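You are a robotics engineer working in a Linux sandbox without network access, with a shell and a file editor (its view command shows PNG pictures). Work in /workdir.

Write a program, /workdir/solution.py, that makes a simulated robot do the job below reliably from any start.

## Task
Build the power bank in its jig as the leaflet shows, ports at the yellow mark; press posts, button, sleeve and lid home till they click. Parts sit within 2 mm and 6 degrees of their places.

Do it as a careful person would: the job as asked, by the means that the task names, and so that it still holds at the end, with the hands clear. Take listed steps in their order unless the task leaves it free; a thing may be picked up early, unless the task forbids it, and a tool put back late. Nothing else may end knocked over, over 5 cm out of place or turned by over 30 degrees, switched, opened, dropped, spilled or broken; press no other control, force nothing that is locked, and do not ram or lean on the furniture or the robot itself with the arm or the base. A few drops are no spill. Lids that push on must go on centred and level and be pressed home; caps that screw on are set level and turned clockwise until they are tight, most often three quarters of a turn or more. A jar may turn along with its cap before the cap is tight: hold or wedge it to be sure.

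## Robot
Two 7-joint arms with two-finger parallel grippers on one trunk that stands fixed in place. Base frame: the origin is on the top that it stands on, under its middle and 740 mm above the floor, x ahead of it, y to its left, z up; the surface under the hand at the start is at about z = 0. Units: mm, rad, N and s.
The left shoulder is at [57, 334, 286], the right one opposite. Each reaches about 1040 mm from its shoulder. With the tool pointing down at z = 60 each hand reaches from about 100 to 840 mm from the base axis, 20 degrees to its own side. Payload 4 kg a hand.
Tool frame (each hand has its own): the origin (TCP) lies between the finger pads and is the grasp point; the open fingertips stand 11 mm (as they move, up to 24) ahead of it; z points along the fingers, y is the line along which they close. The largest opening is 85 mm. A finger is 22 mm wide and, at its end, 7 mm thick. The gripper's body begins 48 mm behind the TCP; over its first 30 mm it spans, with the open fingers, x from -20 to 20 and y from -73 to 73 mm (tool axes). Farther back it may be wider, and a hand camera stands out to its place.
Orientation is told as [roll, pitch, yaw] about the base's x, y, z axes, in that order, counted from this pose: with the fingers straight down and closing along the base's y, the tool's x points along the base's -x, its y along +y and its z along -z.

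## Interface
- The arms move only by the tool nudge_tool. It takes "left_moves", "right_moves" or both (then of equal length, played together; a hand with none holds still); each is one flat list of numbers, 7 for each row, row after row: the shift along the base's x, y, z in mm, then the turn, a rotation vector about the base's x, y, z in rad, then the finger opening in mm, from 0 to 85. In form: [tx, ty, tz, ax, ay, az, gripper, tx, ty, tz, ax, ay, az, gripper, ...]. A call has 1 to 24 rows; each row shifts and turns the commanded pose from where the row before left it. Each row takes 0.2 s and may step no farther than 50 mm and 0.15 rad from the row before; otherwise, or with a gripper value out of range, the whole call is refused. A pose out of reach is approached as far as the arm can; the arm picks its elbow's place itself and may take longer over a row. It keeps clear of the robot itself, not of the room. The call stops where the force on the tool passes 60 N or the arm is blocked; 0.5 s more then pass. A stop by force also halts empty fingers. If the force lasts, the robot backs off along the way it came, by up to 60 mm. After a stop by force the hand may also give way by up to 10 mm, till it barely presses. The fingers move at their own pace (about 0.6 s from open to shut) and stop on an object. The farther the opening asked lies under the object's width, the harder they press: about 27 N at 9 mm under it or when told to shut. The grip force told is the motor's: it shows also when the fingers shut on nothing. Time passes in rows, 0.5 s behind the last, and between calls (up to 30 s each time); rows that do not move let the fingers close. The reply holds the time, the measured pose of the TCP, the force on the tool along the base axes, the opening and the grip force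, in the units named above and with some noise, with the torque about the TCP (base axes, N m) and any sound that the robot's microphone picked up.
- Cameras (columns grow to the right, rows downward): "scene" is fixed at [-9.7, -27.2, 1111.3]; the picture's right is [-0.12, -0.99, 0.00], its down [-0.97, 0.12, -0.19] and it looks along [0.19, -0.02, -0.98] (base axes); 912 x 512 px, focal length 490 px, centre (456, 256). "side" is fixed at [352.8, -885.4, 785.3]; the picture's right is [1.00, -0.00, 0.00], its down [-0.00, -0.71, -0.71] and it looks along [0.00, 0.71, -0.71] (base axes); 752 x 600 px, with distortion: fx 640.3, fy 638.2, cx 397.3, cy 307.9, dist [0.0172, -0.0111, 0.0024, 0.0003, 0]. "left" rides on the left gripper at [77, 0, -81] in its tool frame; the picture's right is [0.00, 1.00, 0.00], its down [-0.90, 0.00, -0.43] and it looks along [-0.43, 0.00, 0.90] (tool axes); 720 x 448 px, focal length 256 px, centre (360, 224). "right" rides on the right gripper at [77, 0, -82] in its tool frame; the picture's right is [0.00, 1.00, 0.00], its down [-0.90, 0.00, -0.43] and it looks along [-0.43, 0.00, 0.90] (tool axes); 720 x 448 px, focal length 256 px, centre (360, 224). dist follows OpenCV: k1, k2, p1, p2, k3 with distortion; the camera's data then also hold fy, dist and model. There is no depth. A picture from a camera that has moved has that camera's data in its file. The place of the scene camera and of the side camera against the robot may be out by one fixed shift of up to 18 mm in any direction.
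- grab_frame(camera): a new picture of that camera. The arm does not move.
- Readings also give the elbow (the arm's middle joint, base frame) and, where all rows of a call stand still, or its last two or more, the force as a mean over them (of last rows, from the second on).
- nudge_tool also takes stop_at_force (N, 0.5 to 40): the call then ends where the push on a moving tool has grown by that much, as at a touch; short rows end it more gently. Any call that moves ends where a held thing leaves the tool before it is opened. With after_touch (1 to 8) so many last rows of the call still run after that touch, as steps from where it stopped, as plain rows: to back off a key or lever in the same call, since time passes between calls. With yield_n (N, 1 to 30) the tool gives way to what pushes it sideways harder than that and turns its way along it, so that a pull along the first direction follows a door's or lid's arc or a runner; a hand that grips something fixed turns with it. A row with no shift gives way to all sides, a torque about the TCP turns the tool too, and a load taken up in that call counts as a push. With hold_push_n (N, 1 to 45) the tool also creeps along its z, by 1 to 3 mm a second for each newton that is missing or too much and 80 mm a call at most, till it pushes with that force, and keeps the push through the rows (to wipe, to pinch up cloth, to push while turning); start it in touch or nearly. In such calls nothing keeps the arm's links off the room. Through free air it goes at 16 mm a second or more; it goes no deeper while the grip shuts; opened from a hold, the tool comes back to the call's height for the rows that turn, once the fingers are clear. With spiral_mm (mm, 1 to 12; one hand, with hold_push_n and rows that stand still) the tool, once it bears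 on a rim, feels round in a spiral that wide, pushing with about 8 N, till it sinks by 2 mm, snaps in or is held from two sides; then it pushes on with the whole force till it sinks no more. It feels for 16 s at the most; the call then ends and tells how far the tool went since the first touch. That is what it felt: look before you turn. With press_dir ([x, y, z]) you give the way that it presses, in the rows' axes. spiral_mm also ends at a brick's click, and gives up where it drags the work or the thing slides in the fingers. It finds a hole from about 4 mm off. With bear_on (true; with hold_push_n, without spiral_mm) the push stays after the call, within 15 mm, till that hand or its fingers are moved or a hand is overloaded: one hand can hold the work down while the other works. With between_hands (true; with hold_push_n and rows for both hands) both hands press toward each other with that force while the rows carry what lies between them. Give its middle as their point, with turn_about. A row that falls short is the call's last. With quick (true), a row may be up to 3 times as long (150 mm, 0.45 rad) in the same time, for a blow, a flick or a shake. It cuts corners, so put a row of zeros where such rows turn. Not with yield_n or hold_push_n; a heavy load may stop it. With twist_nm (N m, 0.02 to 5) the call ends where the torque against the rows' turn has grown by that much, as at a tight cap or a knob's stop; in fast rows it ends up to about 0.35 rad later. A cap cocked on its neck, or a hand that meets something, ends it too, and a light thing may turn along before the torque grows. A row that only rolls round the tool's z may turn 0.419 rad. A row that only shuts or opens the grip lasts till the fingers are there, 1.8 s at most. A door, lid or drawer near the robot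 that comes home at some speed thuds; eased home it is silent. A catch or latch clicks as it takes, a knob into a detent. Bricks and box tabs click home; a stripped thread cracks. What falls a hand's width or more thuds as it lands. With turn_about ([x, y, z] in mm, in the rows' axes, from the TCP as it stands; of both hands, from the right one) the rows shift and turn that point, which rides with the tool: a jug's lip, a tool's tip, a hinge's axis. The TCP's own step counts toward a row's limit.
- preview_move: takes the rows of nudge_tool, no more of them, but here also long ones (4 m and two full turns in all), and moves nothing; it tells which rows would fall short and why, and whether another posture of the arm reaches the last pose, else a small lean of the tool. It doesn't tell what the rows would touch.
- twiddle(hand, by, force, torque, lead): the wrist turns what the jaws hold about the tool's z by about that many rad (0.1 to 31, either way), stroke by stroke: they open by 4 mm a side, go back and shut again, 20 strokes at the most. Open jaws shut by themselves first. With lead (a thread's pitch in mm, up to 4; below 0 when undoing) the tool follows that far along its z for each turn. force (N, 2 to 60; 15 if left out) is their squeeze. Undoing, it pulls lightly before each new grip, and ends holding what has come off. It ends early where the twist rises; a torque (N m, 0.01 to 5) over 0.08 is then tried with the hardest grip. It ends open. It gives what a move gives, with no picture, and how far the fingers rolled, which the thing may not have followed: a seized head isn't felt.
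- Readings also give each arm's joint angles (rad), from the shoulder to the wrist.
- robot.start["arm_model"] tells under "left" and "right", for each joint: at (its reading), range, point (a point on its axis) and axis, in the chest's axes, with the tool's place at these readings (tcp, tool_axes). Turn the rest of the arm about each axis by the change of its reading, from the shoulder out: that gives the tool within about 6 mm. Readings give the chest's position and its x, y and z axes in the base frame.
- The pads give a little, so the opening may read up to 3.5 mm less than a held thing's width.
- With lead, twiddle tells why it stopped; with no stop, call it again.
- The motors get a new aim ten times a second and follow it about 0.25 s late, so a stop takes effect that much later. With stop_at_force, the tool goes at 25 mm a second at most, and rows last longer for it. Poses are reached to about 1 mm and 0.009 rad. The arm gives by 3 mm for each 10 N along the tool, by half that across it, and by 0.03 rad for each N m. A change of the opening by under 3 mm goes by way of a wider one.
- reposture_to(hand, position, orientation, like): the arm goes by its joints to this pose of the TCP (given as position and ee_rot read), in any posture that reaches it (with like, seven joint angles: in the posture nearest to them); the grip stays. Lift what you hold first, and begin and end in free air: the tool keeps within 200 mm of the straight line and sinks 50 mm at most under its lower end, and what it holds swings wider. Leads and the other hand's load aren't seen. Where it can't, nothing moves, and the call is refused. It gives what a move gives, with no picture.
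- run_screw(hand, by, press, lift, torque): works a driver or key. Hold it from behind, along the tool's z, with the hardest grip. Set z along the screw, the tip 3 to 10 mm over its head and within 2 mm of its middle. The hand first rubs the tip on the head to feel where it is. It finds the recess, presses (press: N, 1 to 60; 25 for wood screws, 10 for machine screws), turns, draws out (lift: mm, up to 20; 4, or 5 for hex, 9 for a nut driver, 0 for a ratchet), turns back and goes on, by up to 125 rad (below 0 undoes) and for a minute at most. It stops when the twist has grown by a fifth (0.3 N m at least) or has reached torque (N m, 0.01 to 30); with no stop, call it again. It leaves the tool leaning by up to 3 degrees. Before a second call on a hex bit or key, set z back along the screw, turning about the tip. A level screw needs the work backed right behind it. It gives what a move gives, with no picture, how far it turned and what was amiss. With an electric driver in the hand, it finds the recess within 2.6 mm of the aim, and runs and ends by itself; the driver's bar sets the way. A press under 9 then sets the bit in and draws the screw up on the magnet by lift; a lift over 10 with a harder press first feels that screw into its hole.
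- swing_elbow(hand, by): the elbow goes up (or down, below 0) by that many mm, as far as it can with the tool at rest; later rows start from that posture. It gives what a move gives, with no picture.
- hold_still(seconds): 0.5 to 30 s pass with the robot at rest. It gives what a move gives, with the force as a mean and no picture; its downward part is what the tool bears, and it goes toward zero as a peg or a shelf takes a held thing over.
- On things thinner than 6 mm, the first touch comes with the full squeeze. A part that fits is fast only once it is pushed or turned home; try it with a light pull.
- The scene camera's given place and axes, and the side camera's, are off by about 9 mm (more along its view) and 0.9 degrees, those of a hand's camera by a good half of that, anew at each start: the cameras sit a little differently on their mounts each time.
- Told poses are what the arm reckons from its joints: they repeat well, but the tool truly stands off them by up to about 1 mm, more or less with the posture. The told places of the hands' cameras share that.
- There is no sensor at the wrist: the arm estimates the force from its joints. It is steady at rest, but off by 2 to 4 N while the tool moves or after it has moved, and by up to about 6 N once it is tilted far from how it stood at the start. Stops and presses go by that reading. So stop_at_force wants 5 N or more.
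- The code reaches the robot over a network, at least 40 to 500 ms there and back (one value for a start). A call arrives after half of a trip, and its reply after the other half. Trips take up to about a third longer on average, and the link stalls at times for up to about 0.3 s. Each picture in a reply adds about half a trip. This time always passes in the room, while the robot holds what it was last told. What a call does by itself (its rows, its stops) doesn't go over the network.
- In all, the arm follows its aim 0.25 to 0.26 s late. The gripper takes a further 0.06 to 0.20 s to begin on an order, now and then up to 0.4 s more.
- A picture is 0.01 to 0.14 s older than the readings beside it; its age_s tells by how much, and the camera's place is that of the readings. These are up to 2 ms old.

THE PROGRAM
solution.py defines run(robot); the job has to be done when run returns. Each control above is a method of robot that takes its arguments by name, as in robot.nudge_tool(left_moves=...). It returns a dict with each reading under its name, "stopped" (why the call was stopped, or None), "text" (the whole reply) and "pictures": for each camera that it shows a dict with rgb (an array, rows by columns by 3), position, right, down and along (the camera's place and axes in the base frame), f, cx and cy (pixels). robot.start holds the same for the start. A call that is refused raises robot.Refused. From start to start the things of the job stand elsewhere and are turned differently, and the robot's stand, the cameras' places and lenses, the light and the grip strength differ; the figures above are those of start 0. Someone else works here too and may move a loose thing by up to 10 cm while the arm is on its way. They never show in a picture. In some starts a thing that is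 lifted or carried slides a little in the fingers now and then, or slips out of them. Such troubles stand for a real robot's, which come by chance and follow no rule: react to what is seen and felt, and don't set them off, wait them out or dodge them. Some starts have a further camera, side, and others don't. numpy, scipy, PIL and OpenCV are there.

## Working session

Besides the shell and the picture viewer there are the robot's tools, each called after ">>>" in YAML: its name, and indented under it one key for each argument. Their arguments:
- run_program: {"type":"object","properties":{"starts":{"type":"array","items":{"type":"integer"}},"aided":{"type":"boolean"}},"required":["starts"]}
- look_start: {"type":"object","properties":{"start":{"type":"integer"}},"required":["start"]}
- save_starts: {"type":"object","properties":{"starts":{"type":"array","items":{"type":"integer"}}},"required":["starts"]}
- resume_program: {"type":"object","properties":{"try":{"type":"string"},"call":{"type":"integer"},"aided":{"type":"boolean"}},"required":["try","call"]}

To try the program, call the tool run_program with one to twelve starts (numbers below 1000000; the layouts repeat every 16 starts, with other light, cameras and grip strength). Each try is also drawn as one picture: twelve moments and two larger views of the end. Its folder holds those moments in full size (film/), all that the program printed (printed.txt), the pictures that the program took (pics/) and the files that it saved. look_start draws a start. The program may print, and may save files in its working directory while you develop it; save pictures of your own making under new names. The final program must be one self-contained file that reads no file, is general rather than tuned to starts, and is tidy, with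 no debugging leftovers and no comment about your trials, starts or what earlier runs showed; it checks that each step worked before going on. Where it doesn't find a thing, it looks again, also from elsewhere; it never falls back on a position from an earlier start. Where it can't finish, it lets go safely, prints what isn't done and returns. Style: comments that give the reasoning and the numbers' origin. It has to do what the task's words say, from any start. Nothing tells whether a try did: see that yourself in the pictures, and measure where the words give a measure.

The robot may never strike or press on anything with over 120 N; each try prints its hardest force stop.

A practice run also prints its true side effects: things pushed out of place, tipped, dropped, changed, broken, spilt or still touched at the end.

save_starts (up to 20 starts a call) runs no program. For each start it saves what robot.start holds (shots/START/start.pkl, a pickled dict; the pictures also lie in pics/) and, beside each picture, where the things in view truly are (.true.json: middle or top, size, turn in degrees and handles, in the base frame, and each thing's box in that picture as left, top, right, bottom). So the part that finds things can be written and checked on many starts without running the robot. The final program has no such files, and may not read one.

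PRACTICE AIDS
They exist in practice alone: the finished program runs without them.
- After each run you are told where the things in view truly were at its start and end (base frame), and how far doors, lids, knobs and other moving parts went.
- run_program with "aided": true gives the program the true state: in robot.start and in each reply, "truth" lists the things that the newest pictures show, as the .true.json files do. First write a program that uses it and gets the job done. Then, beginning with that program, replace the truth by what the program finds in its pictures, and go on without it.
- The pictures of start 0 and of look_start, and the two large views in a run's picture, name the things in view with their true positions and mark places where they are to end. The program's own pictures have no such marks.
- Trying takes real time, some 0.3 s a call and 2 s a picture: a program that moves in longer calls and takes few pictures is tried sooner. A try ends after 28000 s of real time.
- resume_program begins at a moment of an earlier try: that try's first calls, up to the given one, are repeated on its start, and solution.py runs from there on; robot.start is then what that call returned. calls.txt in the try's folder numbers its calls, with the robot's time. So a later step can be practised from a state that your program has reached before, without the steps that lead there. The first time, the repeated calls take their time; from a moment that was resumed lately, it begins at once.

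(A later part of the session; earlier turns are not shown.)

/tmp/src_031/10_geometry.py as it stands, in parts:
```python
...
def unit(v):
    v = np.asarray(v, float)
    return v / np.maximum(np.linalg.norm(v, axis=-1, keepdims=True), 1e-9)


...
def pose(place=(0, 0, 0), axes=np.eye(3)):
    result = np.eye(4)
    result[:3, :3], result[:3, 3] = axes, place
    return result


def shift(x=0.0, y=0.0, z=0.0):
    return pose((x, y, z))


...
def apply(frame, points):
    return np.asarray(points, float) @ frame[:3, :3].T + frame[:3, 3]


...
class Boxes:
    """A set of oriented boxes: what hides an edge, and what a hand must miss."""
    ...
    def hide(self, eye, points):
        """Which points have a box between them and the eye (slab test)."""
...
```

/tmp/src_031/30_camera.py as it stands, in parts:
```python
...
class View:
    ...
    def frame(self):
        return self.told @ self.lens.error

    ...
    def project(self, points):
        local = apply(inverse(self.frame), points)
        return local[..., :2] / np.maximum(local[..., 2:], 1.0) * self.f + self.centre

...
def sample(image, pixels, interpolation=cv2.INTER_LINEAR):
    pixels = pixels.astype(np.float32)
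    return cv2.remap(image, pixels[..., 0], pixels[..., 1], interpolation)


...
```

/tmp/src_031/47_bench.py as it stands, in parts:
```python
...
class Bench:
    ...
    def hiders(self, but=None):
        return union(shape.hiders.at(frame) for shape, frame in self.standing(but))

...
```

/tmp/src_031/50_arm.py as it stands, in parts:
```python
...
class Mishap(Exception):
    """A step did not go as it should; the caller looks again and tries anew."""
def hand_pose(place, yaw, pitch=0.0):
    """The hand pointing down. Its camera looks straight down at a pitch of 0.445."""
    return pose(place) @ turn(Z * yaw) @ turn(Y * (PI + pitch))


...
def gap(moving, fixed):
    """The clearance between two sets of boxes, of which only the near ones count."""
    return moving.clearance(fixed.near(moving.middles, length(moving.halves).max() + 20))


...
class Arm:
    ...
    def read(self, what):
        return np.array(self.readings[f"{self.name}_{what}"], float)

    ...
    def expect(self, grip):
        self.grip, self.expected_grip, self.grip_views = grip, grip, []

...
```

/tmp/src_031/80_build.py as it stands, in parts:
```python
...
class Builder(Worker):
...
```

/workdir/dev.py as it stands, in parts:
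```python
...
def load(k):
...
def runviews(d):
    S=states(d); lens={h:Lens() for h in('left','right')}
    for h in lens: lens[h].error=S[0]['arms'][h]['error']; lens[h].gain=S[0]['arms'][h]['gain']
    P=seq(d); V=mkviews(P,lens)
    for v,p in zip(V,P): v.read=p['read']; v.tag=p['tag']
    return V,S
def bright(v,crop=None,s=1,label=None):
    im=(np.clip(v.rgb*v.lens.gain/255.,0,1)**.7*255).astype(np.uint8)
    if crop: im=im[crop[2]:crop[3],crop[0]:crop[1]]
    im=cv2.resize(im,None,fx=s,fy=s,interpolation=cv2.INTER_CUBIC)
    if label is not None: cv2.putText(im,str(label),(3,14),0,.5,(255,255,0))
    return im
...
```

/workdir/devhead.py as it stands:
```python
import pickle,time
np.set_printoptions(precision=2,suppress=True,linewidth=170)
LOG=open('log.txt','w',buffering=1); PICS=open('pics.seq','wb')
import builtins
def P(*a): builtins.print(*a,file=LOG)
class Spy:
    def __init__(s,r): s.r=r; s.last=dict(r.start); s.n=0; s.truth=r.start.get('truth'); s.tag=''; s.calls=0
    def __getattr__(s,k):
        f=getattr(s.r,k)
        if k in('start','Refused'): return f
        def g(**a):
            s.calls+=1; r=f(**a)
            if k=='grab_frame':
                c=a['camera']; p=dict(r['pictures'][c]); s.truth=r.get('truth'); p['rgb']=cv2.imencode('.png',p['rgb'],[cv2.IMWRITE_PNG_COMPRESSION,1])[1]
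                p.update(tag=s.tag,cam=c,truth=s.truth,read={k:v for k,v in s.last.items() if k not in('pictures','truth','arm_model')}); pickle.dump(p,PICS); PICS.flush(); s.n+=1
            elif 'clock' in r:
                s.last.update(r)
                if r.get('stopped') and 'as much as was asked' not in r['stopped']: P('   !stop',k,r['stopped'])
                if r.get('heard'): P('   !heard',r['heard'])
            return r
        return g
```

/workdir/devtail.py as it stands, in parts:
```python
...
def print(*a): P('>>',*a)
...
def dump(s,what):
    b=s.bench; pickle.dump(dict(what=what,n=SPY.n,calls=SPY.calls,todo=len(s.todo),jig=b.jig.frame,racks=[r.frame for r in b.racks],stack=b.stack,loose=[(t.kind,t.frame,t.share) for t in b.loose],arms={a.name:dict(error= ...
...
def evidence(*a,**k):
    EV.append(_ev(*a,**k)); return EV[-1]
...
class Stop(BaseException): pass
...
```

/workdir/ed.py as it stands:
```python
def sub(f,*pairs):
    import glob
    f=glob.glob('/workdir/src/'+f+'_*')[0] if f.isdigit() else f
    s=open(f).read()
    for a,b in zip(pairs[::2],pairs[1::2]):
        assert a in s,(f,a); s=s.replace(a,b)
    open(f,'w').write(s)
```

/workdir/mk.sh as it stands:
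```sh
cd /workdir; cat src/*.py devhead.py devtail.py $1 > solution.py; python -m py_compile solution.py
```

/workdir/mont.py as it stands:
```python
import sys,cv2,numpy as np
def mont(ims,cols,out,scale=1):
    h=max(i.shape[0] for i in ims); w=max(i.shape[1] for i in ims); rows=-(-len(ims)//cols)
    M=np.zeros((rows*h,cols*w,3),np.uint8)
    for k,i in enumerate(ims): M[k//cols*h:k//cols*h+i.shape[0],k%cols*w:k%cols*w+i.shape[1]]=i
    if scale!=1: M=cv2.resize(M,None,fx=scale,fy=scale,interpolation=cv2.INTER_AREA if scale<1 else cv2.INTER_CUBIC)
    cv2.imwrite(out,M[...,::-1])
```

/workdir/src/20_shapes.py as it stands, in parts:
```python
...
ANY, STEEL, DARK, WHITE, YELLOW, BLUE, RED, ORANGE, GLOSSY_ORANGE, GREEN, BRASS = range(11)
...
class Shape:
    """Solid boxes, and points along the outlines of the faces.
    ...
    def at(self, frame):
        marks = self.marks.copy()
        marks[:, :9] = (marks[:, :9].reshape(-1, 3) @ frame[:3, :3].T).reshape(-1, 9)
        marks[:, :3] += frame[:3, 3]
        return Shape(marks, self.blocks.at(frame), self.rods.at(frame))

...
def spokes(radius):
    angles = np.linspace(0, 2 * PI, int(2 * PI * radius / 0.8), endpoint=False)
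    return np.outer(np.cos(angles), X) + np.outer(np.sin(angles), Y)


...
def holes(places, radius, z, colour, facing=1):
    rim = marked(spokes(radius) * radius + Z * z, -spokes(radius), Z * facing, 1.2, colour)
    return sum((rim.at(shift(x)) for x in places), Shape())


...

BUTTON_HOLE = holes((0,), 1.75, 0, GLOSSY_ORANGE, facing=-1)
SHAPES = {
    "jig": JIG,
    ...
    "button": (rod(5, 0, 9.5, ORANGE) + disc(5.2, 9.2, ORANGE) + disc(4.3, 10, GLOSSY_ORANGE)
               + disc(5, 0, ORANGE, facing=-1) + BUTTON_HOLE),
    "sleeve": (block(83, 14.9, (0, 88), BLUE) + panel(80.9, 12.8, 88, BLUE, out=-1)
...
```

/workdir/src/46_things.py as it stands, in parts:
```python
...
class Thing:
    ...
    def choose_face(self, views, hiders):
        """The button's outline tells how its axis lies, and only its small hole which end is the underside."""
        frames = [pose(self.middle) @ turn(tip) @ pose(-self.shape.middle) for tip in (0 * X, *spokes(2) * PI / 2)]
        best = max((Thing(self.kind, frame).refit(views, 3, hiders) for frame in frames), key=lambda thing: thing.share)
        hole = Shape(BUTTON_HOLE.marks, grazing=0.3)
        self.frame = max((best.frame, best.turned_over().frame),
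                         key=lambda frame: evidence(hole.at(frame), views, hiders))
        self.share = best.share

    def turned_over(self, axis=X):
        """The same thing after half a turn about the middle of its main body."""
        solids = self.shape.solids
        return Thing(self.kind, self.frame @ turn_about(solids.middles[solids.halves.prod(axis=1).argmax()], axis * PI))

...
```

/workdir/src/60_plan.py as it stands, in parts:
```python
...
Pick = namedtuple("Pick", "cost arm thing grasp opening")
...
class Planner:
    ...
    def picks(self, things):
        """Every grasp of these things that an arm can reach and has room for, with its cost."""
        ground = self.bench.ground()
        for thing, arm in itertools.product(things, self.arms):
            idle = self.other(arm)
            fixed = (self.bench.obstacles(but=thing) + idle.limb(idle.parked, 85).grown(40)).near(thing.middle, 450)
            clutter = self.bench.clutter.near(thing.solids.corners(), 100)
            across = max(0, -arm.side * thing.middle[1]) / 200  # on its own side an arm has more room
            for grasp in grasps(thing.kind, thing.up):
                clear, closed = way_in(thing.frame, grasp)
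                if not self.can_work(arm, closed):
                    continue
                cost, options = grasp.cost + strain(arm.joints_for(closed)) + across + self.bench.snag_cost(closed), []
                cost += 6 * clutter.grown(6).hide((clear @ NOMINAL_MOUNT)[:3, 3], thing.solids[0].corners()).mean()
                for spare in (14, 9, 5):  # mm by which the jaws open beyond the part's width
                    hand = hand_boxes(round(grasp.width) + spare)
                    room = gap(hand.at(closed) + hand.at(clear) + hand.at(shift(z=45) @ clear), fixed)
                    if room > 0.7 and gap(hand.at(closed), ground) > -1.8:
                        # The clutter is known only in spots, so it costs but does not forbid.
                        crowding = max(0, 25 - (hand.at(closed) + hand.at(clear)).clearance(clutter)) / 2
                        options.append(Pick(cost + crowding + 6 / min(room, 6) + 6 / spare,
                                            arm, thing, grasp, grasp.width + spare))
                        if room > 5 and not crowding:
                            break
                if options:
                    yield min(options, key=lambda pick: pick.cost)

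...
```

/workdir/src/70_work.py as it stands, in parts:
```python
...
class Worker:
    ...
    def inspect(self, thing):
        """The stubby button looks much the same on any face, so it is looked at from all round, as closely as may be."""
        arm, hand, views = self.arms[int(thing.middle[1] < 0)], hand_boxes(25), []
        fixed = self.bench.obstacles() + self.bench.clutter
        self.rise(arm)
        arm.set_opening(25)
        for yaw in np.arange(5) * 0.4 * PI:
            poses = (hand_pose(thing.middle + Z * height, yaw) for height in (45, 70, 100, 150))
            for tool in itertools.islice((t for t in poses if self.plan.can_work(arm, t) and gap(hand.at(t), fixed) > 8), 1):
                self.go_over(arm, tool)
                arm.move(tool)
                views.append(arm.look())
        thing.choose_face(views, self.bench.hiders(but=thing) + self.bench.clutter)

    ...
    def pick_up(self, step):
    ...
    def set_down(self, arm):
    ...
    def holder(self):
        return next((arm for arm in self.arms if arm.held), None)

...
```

```bash
cd /workdir; grep -E "FACE|>>|DROP|^end|SET DOWN|handover" runs/032_start99/log.txt | cut -c1-120; echo; grep -E "FACE|>>|DROP|^end| pick " runs/032_start101/log.txt | cut -c1-120 | head -70; grep -E ">>|DROP|^end" runs/032_start101/log.txt | cut -c1-100
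```

```text
  FACE #26-30 [ 317 -117   12] [-0.  0.  1.] q0.72 [  0 -60] truth 318 -117 z-14--3 y-135 t0
>> GOT button truth 318 -117 z113-124 y-135 t1 belief t0 y0
  DROP [ 375 -123   42] call 95
  FACE #40-44 [ 379 -127   13] [ 0.  0. -1.] q0.66 [ 0 87] truth 380 -127 z-14--3 y-108 t180
 SET DOWN call 144
  FACE #48-52 [ 414 -141   12] [-0.02  1.    0.01] q0.69 [18 -8] truth 415 -141 z-16--1 y2 t90
>> GOT button truth 414 -140 z112-127 y0 t90 belief t92 y1
  DROP [ 333 -160   45] call 204
  FACE #62-66 [ 343 -180   12] [-0. -0.  1.] q0.74 [  0 -59] truth 344 -180 z-14--3 y173 t0
>> the fingers met something on their way to the button
  FACE #74-78 [ 343 -180   12] [-0. -0.  1.] q0.72 [  0 -63] truth 344 -180 z-14--3 y173 t0
>> GOT button truth 343 -181 z114-125 y-180 t1 belief t0 y0
  DROP [ 359 -170   46] call 298
  FACE #88-92 [ 341 -181   12] [0. 0. 1.] q0.71 [  0 -64] truth 342 -181 z-14--3 y-93 t0
>> the fingers met something on their way to the button
  FACE #100-104 [ 341 -181   12] [0. 0. 1.] q0.73 [  0 -63] truth 342 -181 z-14--3 y-93 t0
>> GOT button truth 343 -182 z113-125 y-95 t4 belief t0 y0
  DROP [ 362 -183   50] call 393
  FACE #114-118 [ 343 -179   12] [-0.  0.  1.] q0.74 [  0 -66] truth 344 -179 z-14--3 y-40 t0
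>> the fingers met something on their way to the button
  FACE #126-130 [ 343 -178   12] [0. 0. 1.] q0.70 [  0 -65] truth 344 -179 z-14--3 y-40 t0
>> the fingers did not close properly on the button
  FACE #138-142 [ 342 -178   12] [-0.  0.  1.] q0.72 [  0 -66] truth 343 -178 z-14--3 y-38 t0
>> the right hand did not get there (stopped in row 2 (right hand): the held thing left the tool; the commanded pose is 
  FACE #150-154 [ 326 -183   12] [-0.  0.  1.] q0.72 [  0 -65] truth 327 -184 z-14--3 y-28 t0
>> GOT button truth 327 -183 z115-125 y-29 t0 belief t0 y0
  DROP [ 336 -167   43] call 580
  FACE #164-168 [ 345 -183   12] [-0.  0.  1.] q0.74 [  0 -66] truth 346 -184 z-14--3 y75 t0
>> GOT button truth 347 -183 z112-123 y73 t0 belief t0 y0
 SET DOWN call 630
end t=1371 real=1021 cpu=112

  FACE #26-30 [289  17  12] [-0.  0.  1.] q0.75 [  0 -69] truth 290 18 z-14--3 y-122 t0
 pick left [289  17  12] c2.1 g0.0 o14 q0.75
>> GOT button truth 290 18 z113-123 y-121 t0 belief t0 y0
  DROP [407 166  36] call 96
  FACE #40-44 [414 175  13] [ 0.38  0.92 -0.03] q0.61 [  0 -11] truth 415 176 z-15--2 y-19 t90
 pick left [414 175  13] c6.4 g3.1 o14 q0.61
>> GOT button truth 415 177 z114-127 y-18 t90 belief t92 y-21
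  DROP [327 171  43] call 148
  FACE #54-58 [308 180  13] [ 0.  0. -1.] q0.67 [ 0 86] truth 309 180 z-14--3 y44 t180
 pick left [308 180  13] c5.0 g3.1 o14 q0.67
  FACE #62-66 [416 180  13] [ 0.02  1.   -0.05] q0.67 [  6 -13] truth 416 181 z-15--3 y-1 t90
 pick left [416 180  13] c3.8 g2.0 o14 q0.67
  FACE #70-74 [414 139  13] [-0. -0. -1.] q0.65 [ 0 81] truth 414 140 z-14--3 y31 t180
 pick left [414 139  13] c5.0 g3.1 o14 q0.65
  FACE #78-82 [417 180  12] [-0.01  1.   -0.05] q0.64 [-3  0] truth 418 181 z-16--2 y-179 t90
 pick left [417 180  12] c3.8 g2.0 o14 q0.64
  FACE #86-90 [414 140  13] [ 0. -0. -1.] q0.65 [ 0 79] truth 415 141 z-14--3 y-131 t180
 pick left [414 140  13] c5.0 g3.1 o14 q0.65
  FACE #94-98 [415 180  12] [ 0.05  1.   -0.04] q0.65 [ 7 -4] truth 416 180 z-16--2 y1 t90
 pick left [415 180  12] c3.8 g2.0 o14 q0.65
>> found no grip to place the button with
  FACE #102-106 [415 139  13] [-0. -0. -1.] q0.65 [ 0 79] truth 416 140 z-14--3 y-71 t180
 pick left [415 139  13] c5.0 g3.1 o14 q0.65
  FACE #110-114 [414 180  12] [ 0.01  1.   -0.05] q0.65 [  1 -10] truth 415 180 z-15--2 y0 t90
 pick left [414 180  12] c3.8 g2.0 o14 q0.65
  FACE #118-122 [414 138  13] [-0. -0. -1.] q0.64 [ 0 79] truth 415 139 z-14--3 y-46 t180
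 pick left [414 138  13] c5.0 g3.1 o14 q0.64
  FACE #126-130 [414 180  12] [-0.03  1.   -0.03] q0.62 [  0 -15] truth 415 181 z-15--3 y1 t90
 pick left [414 180  12] c7.7 g3.1 o14 q0.62
>> GOT button truth 415 181 z113-126 y2 t90 belief t92 y0
  DROP [425 161  40] call 588
  FACE #140-144 [415 181  13] [ 0.  0. -1.] q0.67 [ 0 87] truth 416 182 z-14--3 y43 t180
 pick left [415 181  13] c5.1 g3.1 o14 q0.67
  FACE #148-152 [414 180  13] [-0.02  1.   -0.03] q0.63 [  1 -16] truth 414 180 z-14--3 y2 t90
 pick left [414 180  13] c3.8 g2.0 o14 q0.63
  FACE #156-160 [414 139  13] [-0.  0. -1.] q0.64 [ 0 67] truth 415 140 z-14--3 y-109 t180
 pick left [414 139  13] c5.0 g3.1 o14 q0.64
  FACE #164-168 [414 180  13] [ 0.02  1.   -0.05] q0.66 [ 5 -2] truth 415 180 z-16--1 y2 t90
 pick left [414 180  13] c3.8 g2.0 o14 q0.66
  FACE #172-176 [414 140  13] [-0. -0. -1.] q0.66 [ 0 73] truth 415 141 z-14--3 y109 t180
 pick left [414 140  13] c5.0 g3.1 o14 q0.66
  FACE #180-184 [415 180  12] [ 0.05  1.   -0.04] q0.68 [ 6 -2] truth 416 180 z-15--3 y-180 t90
 pick left [415 180  12] c3.8 g2.0 o14 q0.68
>> found no grip to place the button with
  FACE #188-192 [414 140  13] [ 0. -0. -1.] q0.66 [ 0 83] truth 415 140 z-14--3 y168 t180
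 pick left [414 140  13] c5.0 g3.1 o14 q0.66
  FACE #196-200 [417 180  13] [ 0.03  1.   -0.05] q0.68 [-11   1] truth 418 181 z-15--2 y178 t90
 pick left [417 180  13] c3.8 g2.0 o14 q0.68
  FACE #204-208 [415 140  13] [ 0.  0. -1.] q0.67 [ 0 82] truth 416 141 z-14--3 y34 t180
 pick left [415 140  13] c5.0 g3.1 o14 q0.67
  FACE #212-216 [415 180  13] [-0.02  1.   -0.06] q0.66 [  2 -10] truth 416 180 z-15--3 y-179 t90
 pick left [415 180  13] c3.8 g2.0 o13 q0.66
  FACE #220-224 [414 139  13] [-0. -0. -1.] q0.66 [ 0 83] truth 415 140 z-14--3 y46 t180
 pick left [414 139  13] c5.0 g3.1 o14 q0.66
  FACE #228-232 [414 180  12] [ 0.06  1.   -0.05] q0.63 [ 6 -8] truth 414 181 z-15--3 y180 t90
 pick left [414 180  12] c3.8 g2.0 o14 q0.63
>> found no grip to place the button with
  FACE #236-240 [414 139  13] [ 0.  0. -1.] q0.66 [ 0 82] truth 415 140 z-14--3 y92 t180
 pick left [414 139  13] c5.0 g3.1 o14 q0.66
  FACE #244-248 [414 180  12] [ 0.02  1.   -0.05] q0.65 [-12   4] truth 415 181 z-16--2 y-178 t90
 pick left [414 180  12] c3.8 g2.0 o14 q0.65
  FACE #252-256 [415 139  13] [-0.  0. -1.] q0.67 [ 0 78] truth 416 140 z-14--3 y-76 t180
 pick left [415 139  13] c5.0 g3.1 o14 q0.67
  FACE #260-264 [415 181  13] [ 0.05  1.   -0.06] q0.65 [ 4 -7] truth 416 181 z-15--3 y-1 t90
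 pick left [415 181  13] c3.8 g2.0 o14 q0.65
  FACE #268-272 [414 139  13] [-0.  0. -1.] q0.65 [ 0 79] truth 415 140 z-14--3 y-24 t180
 pick left [414 139  13] c5.0 g3.1 o14 q0.65
  FACE #276-280 [414 180  13] [ 0.02  1.   -0.06] q0.63 [-8  0] truth 415 181 z-16--1 y1 t90
 pick left [414 180  13] c3.8 g2.0 o14 q0.63
>> found no grip to place the button with
>> GOT button truth 290 18 z113-123 y-121 t0 belief t0 y0
  DROP [407 166  36] call 96
>> GOT button truth 415 177 z114-127 y-18 t90 belief t92 y-21
  DROP [327 171  43] call 148
>> found no grip to place the button with
>> GOT button truth 415 181 z113-126 y2 t90 belief t92 y0
  DROP [425 161  40] call 588
>> found no grip to place the button with
>> found no grip to place the button with
>> found no grip to place the button with
>> found no grip to place the button with
>> found no grip to place the button with
>> found no grip to place the button with
>> FAILED button
end t=4692 real=4560 cpu=588
```

```bash
cd /workdir && cat > t39.py <<'E'
from dev import *
C=[]
for d in ('032_start99','032_start101'):
    V,S=runviews(d); f=open(f'runs/{d}/faces.seq','rb')
    while 1:
        try: a,b,m,hf,hh=pickle.load(f)
        except EOFError: break
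        t=[t for t in V[b-1].truth if t['name']=='push button'][0]
        if t['tilt']==90 and a<210: C.append((d,a,V[a:b+3],m,t))
pickle.dump(C,open('/tmp/lying.pkl','wb'))
E
python t39.py; cat > t40.py <<'E'
from dev import *
C=pickle.load(open('/tmp/lying.pkl','rb')); ims=[]
for d,a,V,m,t in C[:6]:
    for k,v in enumerate(V):
        if k==5: continue
        p=v.project(m if k<7 else apply(v.tool,(0,0,20))).astype(int); ims.append(bright(v,(p[0]-21,p[0]+21,p[1]-21,p[1]+21),4,a+k))
mont(ims,7,'/tmp/a.png')
E
python t40.py
```

```text
(no output)
```

View /tmp/a.png

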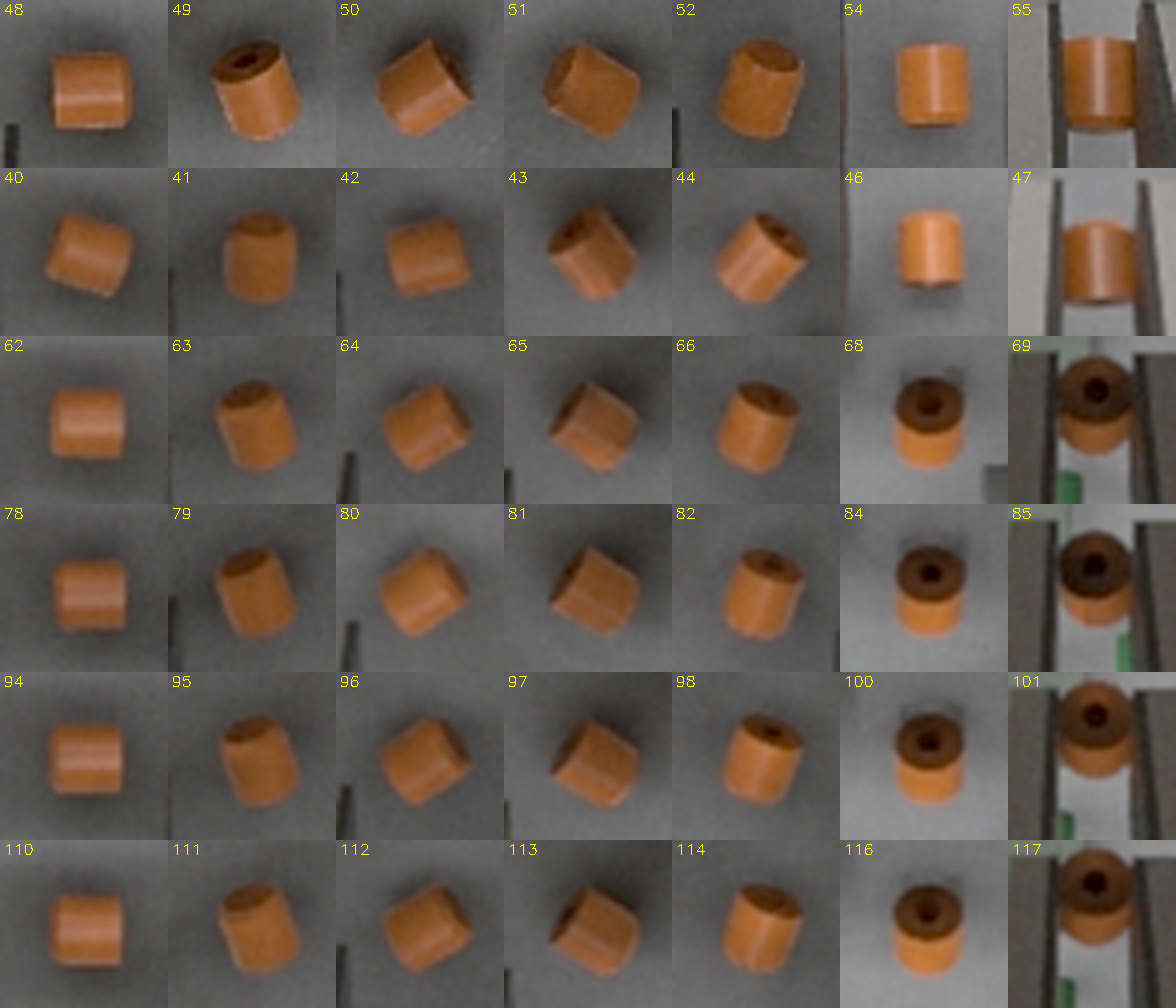

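```bash
cd /workdir && cat > e2.py <<'E'
from ed import sub
sub('20',''' + BUTTON_HOLE),''','''),''','''BUTTON_HOLE = holes((0,), 1.75, 0, GLOSSY_ORANGE, facing=-1)
''','')
sub('46','''        frames = [pose(self.middle)''','''        def hole_shows(thing):
            """By how much the middle of the underside is darker than the face beside it, beyond a tenth."""
            middle, normal, total = thing.frame[:3, 3], -thing.frame[:3, 2], 0.0
            for view in views:
                sight = unit(view.eye - middle)
                spots = middle + np.outer((0, -3.2, 3.2), unit(np.cross(sight, normal)))
                if sight @ normal > 0.3 and not hiders.hide(view.eye, spots).any():
                    red = np.log(sample(view.rgb, view.project(spots[None]))[0, :, 0] + 5.0)
                    total += red[1:].mean() - red[0] - 0.1
            return total

        frames = [pose(self.middle)''','''        hole = Shape(BUTTON_HOLE.marks, grazing=0.3)
        self.frame = max((best.frame, best.turned_over().frame),
                         key=lambda frame: evidence(hole.at(frame), views, hiders))
        self.share = best.share
''','''        self.frame, self.share = max(best, best.turned_over(), key=hole_shows).frame, best.share
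''')
sub('70','''hand_pose(thing.middle + Z * height, yaw) for height in (45, 70, 100, 150))''','''hand_pose(thing.middle, yaw, -0.25) @ shift(z=-distance) for distance in (45, 70, 100, 150))''')
sub('60','''                        options.append(Pick(''','''                        crowding += 3 * max(0, 2.4 - gap(hand.at(shift(z=3) @ closed), ground))  # beside a rest
                        options.append(Pick(''')
sub('devhead.py','s.calls+=1; r=f(**a)','''s.calls+=1
            if time.time()-T0>LIMIT: raise Stop()
            r=f(**a)''','class Spy:','T0=time.time(); LIMIT=1500\nclass Spy:')
E
python e2.py; cat > t41.py <<'E'
from dev import *
import dev,builtins
def mx(*a,key=None,**k):
    if key and key.__name__=='hole_shows': print(np.array([key(x) for x in a]),end=' ')
    return builtins.max(*a,key=key,**k) if key else builtins.max(*a,**k)
dev.max=mx
for d in ('032_start99','032_start101'):
    V,S=runviews(d); f=open(f'runs/{d}/faces.seq','rb')
    while 1:
        try: a,b,m,hf,hh=pickle.load(f)
        except EOFError: break
        if a>260: break
        t=[t for t in V[b-1].truth if t['name']=='push button'][0]
        th=Thing('button',pose(m-5*Z+(1,-1,-1))); th.choose_face(V[a:b],Boxes(hf,hh)); print(a,th.frame[:3,2],'%.2f'%th.share,t['tilt'],t['yaw'])
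E
python t41.py
```

```text
[ 0.  -0.5] 26 [-0.  0.  1.] 0.72 0 -135.0
[0.   4.81] 40 [ 0.  0. -1.] 0.66 180 -108.0
[ 0.52 -0.15] 48 [-0.02  1.    0.01] 0.70 90 2.0
[ 0.   -0.27] 62 [-0. -0.  1.] 0.74 0 173.0
[ 0.   -0.21] 74 [-0. -0.  1.] 0.72 0 173.0
[ 0.   -0.35] 88 [0. 0. 1.] 0.71 0 -93.0
[ 0.   -0.38] 100 [0. 0. 1.] 0.73 0 -93.0
[ 0.   -0.39] 114 [-0.  0.  1.] 0.73 0 -40.0
[ 0.   -0.31] 126 [-0.  0.  1.] 0.70 0 -40.0
[ 0.   -0.32] 138 [-0.  0.  1.] 0.72 0 -38.0
[ 0.   -0.33] 150 [-0.  0.  1.] 0.72 0 -28.0
[ 0.   -0.32] 164 [-0.  0.  1.] 0.74 0 75.0
[ 0.   -0.71] 26 [-0.  0.  1.] 0.75 0 -122.0
[ 0.3  -0.08] 40 [-0.36 -0.93  0.03] 0.62 90 -19.0
[0.   3.42] 54 [ 0.  0. -1.] 0.67 180 44.0
[ 0.07 -0.1 ] 62 [ 0.03  1.   -0.05] 0.68 90 -1.0
[0.   4.33] 70 [-0. -0. -1.] 0.65 180 31.0
[ 0.33 -0.02] 78 [ 0.01 -1.    0.05] 0.65 90 -179.0
[0.   4.32] 86 [ 0. -0. -1.] 0.65 180 -131.0
[0.1  0.52] 94 [-0.04 -1.    0.04] 0.67 90 1.0
[0.  3.7] 102 [-0. -0. -1.] 0.65 180 -71.0
[-0.    0.01] 110 [ 0.03  1.   -0.04] 0.67 90 0.0
[0.  3.9] 118 [-0. -0. -1.] 0.65 180 -46.0
[-0.08 -0.03] 126 [-0.    1.   -0.03] 0.64 90 1.0
[0.   3.72] 140 [ 0.  0. -1.] 0.67 180 43.0
[-0.  0.] 148 [ 0.    1.   -0.03] 0.65 90 2.0
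[0.   3.62] 156 [-0.  0. -1.] 0.63 180 -109.0
[ 0.02 -0.24] 164 [ 0.01  1.   -0.06] 0.67 90 2.0
[0.   4.15] 172 [-0. -0. -1.] 0.66 180 109.0
[0.13 0.22] 180 [-0.04 -1.    0.04] 0.68 90 -180.0
[0.   4.05] 188 [ 0. -0. -1.] 0.66 180 168.0
[0.36 0.07] 196 [-0.02 -1.    0.05] 0.70 90 178.0
[0.   4.32] 204 [ 0.  0. -1.] 0.66 180 34.0
[0.01 0.13] 212 [ 0.02 -1.    0.06] 0.66 90 -179.0
[0.  3.8] 220 [-0. -0. -1.] 0.66 180 46.0
[ 0.15 -0.18] 228 [ 0.01  1.   -0.05] 0.65 90 180.0
[0.   4.18] 236 [ 0.  0. -1.] 0.66 180 92.0
[-0.01  0.2 ] 244 [ 0.01  1.   -0.04] 0.67 90 -178.0
[0.   4.46] 252 [ 0.  0. -1.] 0.67 180 -76.0
[ 0.3  -0.13] 260 [ 0.04  1.   -0.06] 0.65 90 -1.0
```

```bash
cd /workdir && python - <<'E'
import re
s=open('src/46_things.py').read()
a=s.index('            """By how much the middle'); b=s.index('            return total\n')
s=s[:a]+'''            """By how much a spot near the middle of the underside is darker than all of a ring around it."""
            spots = np.array([0 * X, *3.1 * spokes(1.1)])[:, None] + np.outer(np.linspace(-1.5, 1.5, 9), Z)
            spots, total = apply(thing.frame, spots), 0.0
            for view in views:
                if unit(thing.middle - view.eye) @ thing.frame[:3, 2] > 0.4 and not hiders.hide(view.eye, spots).any():
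                    red = np.log(sample(view.rgb, view.project(spots), cv2.INTER_CUBIC)[..., 0] + 5.0)
                    total += max(0, *(red[1:].min(axis=0) - red[0])) - 0.06  # grain gives that much
'''+s[b:]
open('src/46_things.py','w').write(s)
E
python t41.py | awk '$(NF-1)!=180'
```

```text
[ 0.  -0.3] 26 [-0.  0.  1.] 0.72 0 -135.0
[ 0.36 -0.06] 48 [-0.02  1.    0.01] 0.70 90 2.0
[ 0.   -0.21] 62 [-0. -0.  1.] 0.74 0 173.0
[ 0.   -0.28] 74 [-0. -0.  1.] 0.72 0 173.0
[ 0.  -0.3] 88 [0. 0. 1.] 0.71 0 -93.0
[ 0.  -0.3] 100 [0. 0. 1.] 0.73 0 -93.0
[ 0.   -0.29] 114 [-0.  0.  1.] 0.73 0 -40.0
[ 0.   -0.28] 126 [-0.  0.  1.] 0.70 0 -40.0
[ 0.   -0.29] 138 [-0.  0.  1.] 0.72 0 -38.0
[ 0.   -0.27] 150 [-0.  0.  1.] 0.72 0 -28.0
[ 0.  -0.3] 164 [-0.  0.  1.] 0.74 0 75.0
[ 0.  -0.3] 26 [-0.  0.  1.] 0.75 0 -122.0
[ 0.05 -0.06] 40 [-0.36 -0.93  0.03] 0.62 90 -19.0
[-0.06 -0.06] 62 [ 0.03  1.   -0.05] 0.68 90 -1.0
[ 0.1  -0.06] 78 [ 0.01 -1.    0.05] 0.65 90 -179.0
[-0.06  0.49] 94 [-0.04 -1.    0.04] 0.67 90 1.0
[-0.04 -0.06] 110 [-0.03 -1.    0.04] 0.67 90 0.0
[-0.   -0.06] 126 [ 0.   -1.    0.03] 0.64 90 1.0
[-0.06 -0.06] 148 [-0.   -1.    0.03] 0.65 90 2.0
[-0.06 -0.06] 164 [ 0.01  1.   -0.06] 0.67 90 2.0
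[-0.06  0.09] 180 [-0.04 -1.    0.04] 0.68 90 -180.0
[ 0.23 -0.04] 196 [-0.02 -1.    0.05] 0.70 90 178.0
[-0.06  0.03] 212 [ 0.02 -1.    0.06] 0.66 90 -179.0
[-0.06 -0.  ] 228 [-0.01 -1.    0.05] 0.65 90 180.0
[-0.04 -0.06] 244 [-0.01 -1.    0.04] 0.67 90 -178.0
[-0.06  0.  ] 260 [-0.04 -1.    0.06] 0.65 90 -1.0
```

```bash
cd /workdir && cat > x6.py <<'E'
_th=Builder.thread
def th(s,arm,step,place):
    if step.kind=='button' and not getattr(s,'tossed',0) and int(SPY.r.start['pictures']['left']['f']*977)%2==0:
        s.tossed=1; P('  TOSS'); arm.expect(Thing('button',arm.grip).turned_over().frame); s.set_down(arm)
        cf=Thing.choose_face; Thing.choose_face=lambda *a:None
        try: s.pick_up(step); s.set_down(s.holder())
        finally: Thing.choose_face=cf
        raise Mishap('tossed')
    return _th(s,arm,step,place)
Builder.thread=th
E
sh mk.sh x6.py
```

```text
(no output)
```

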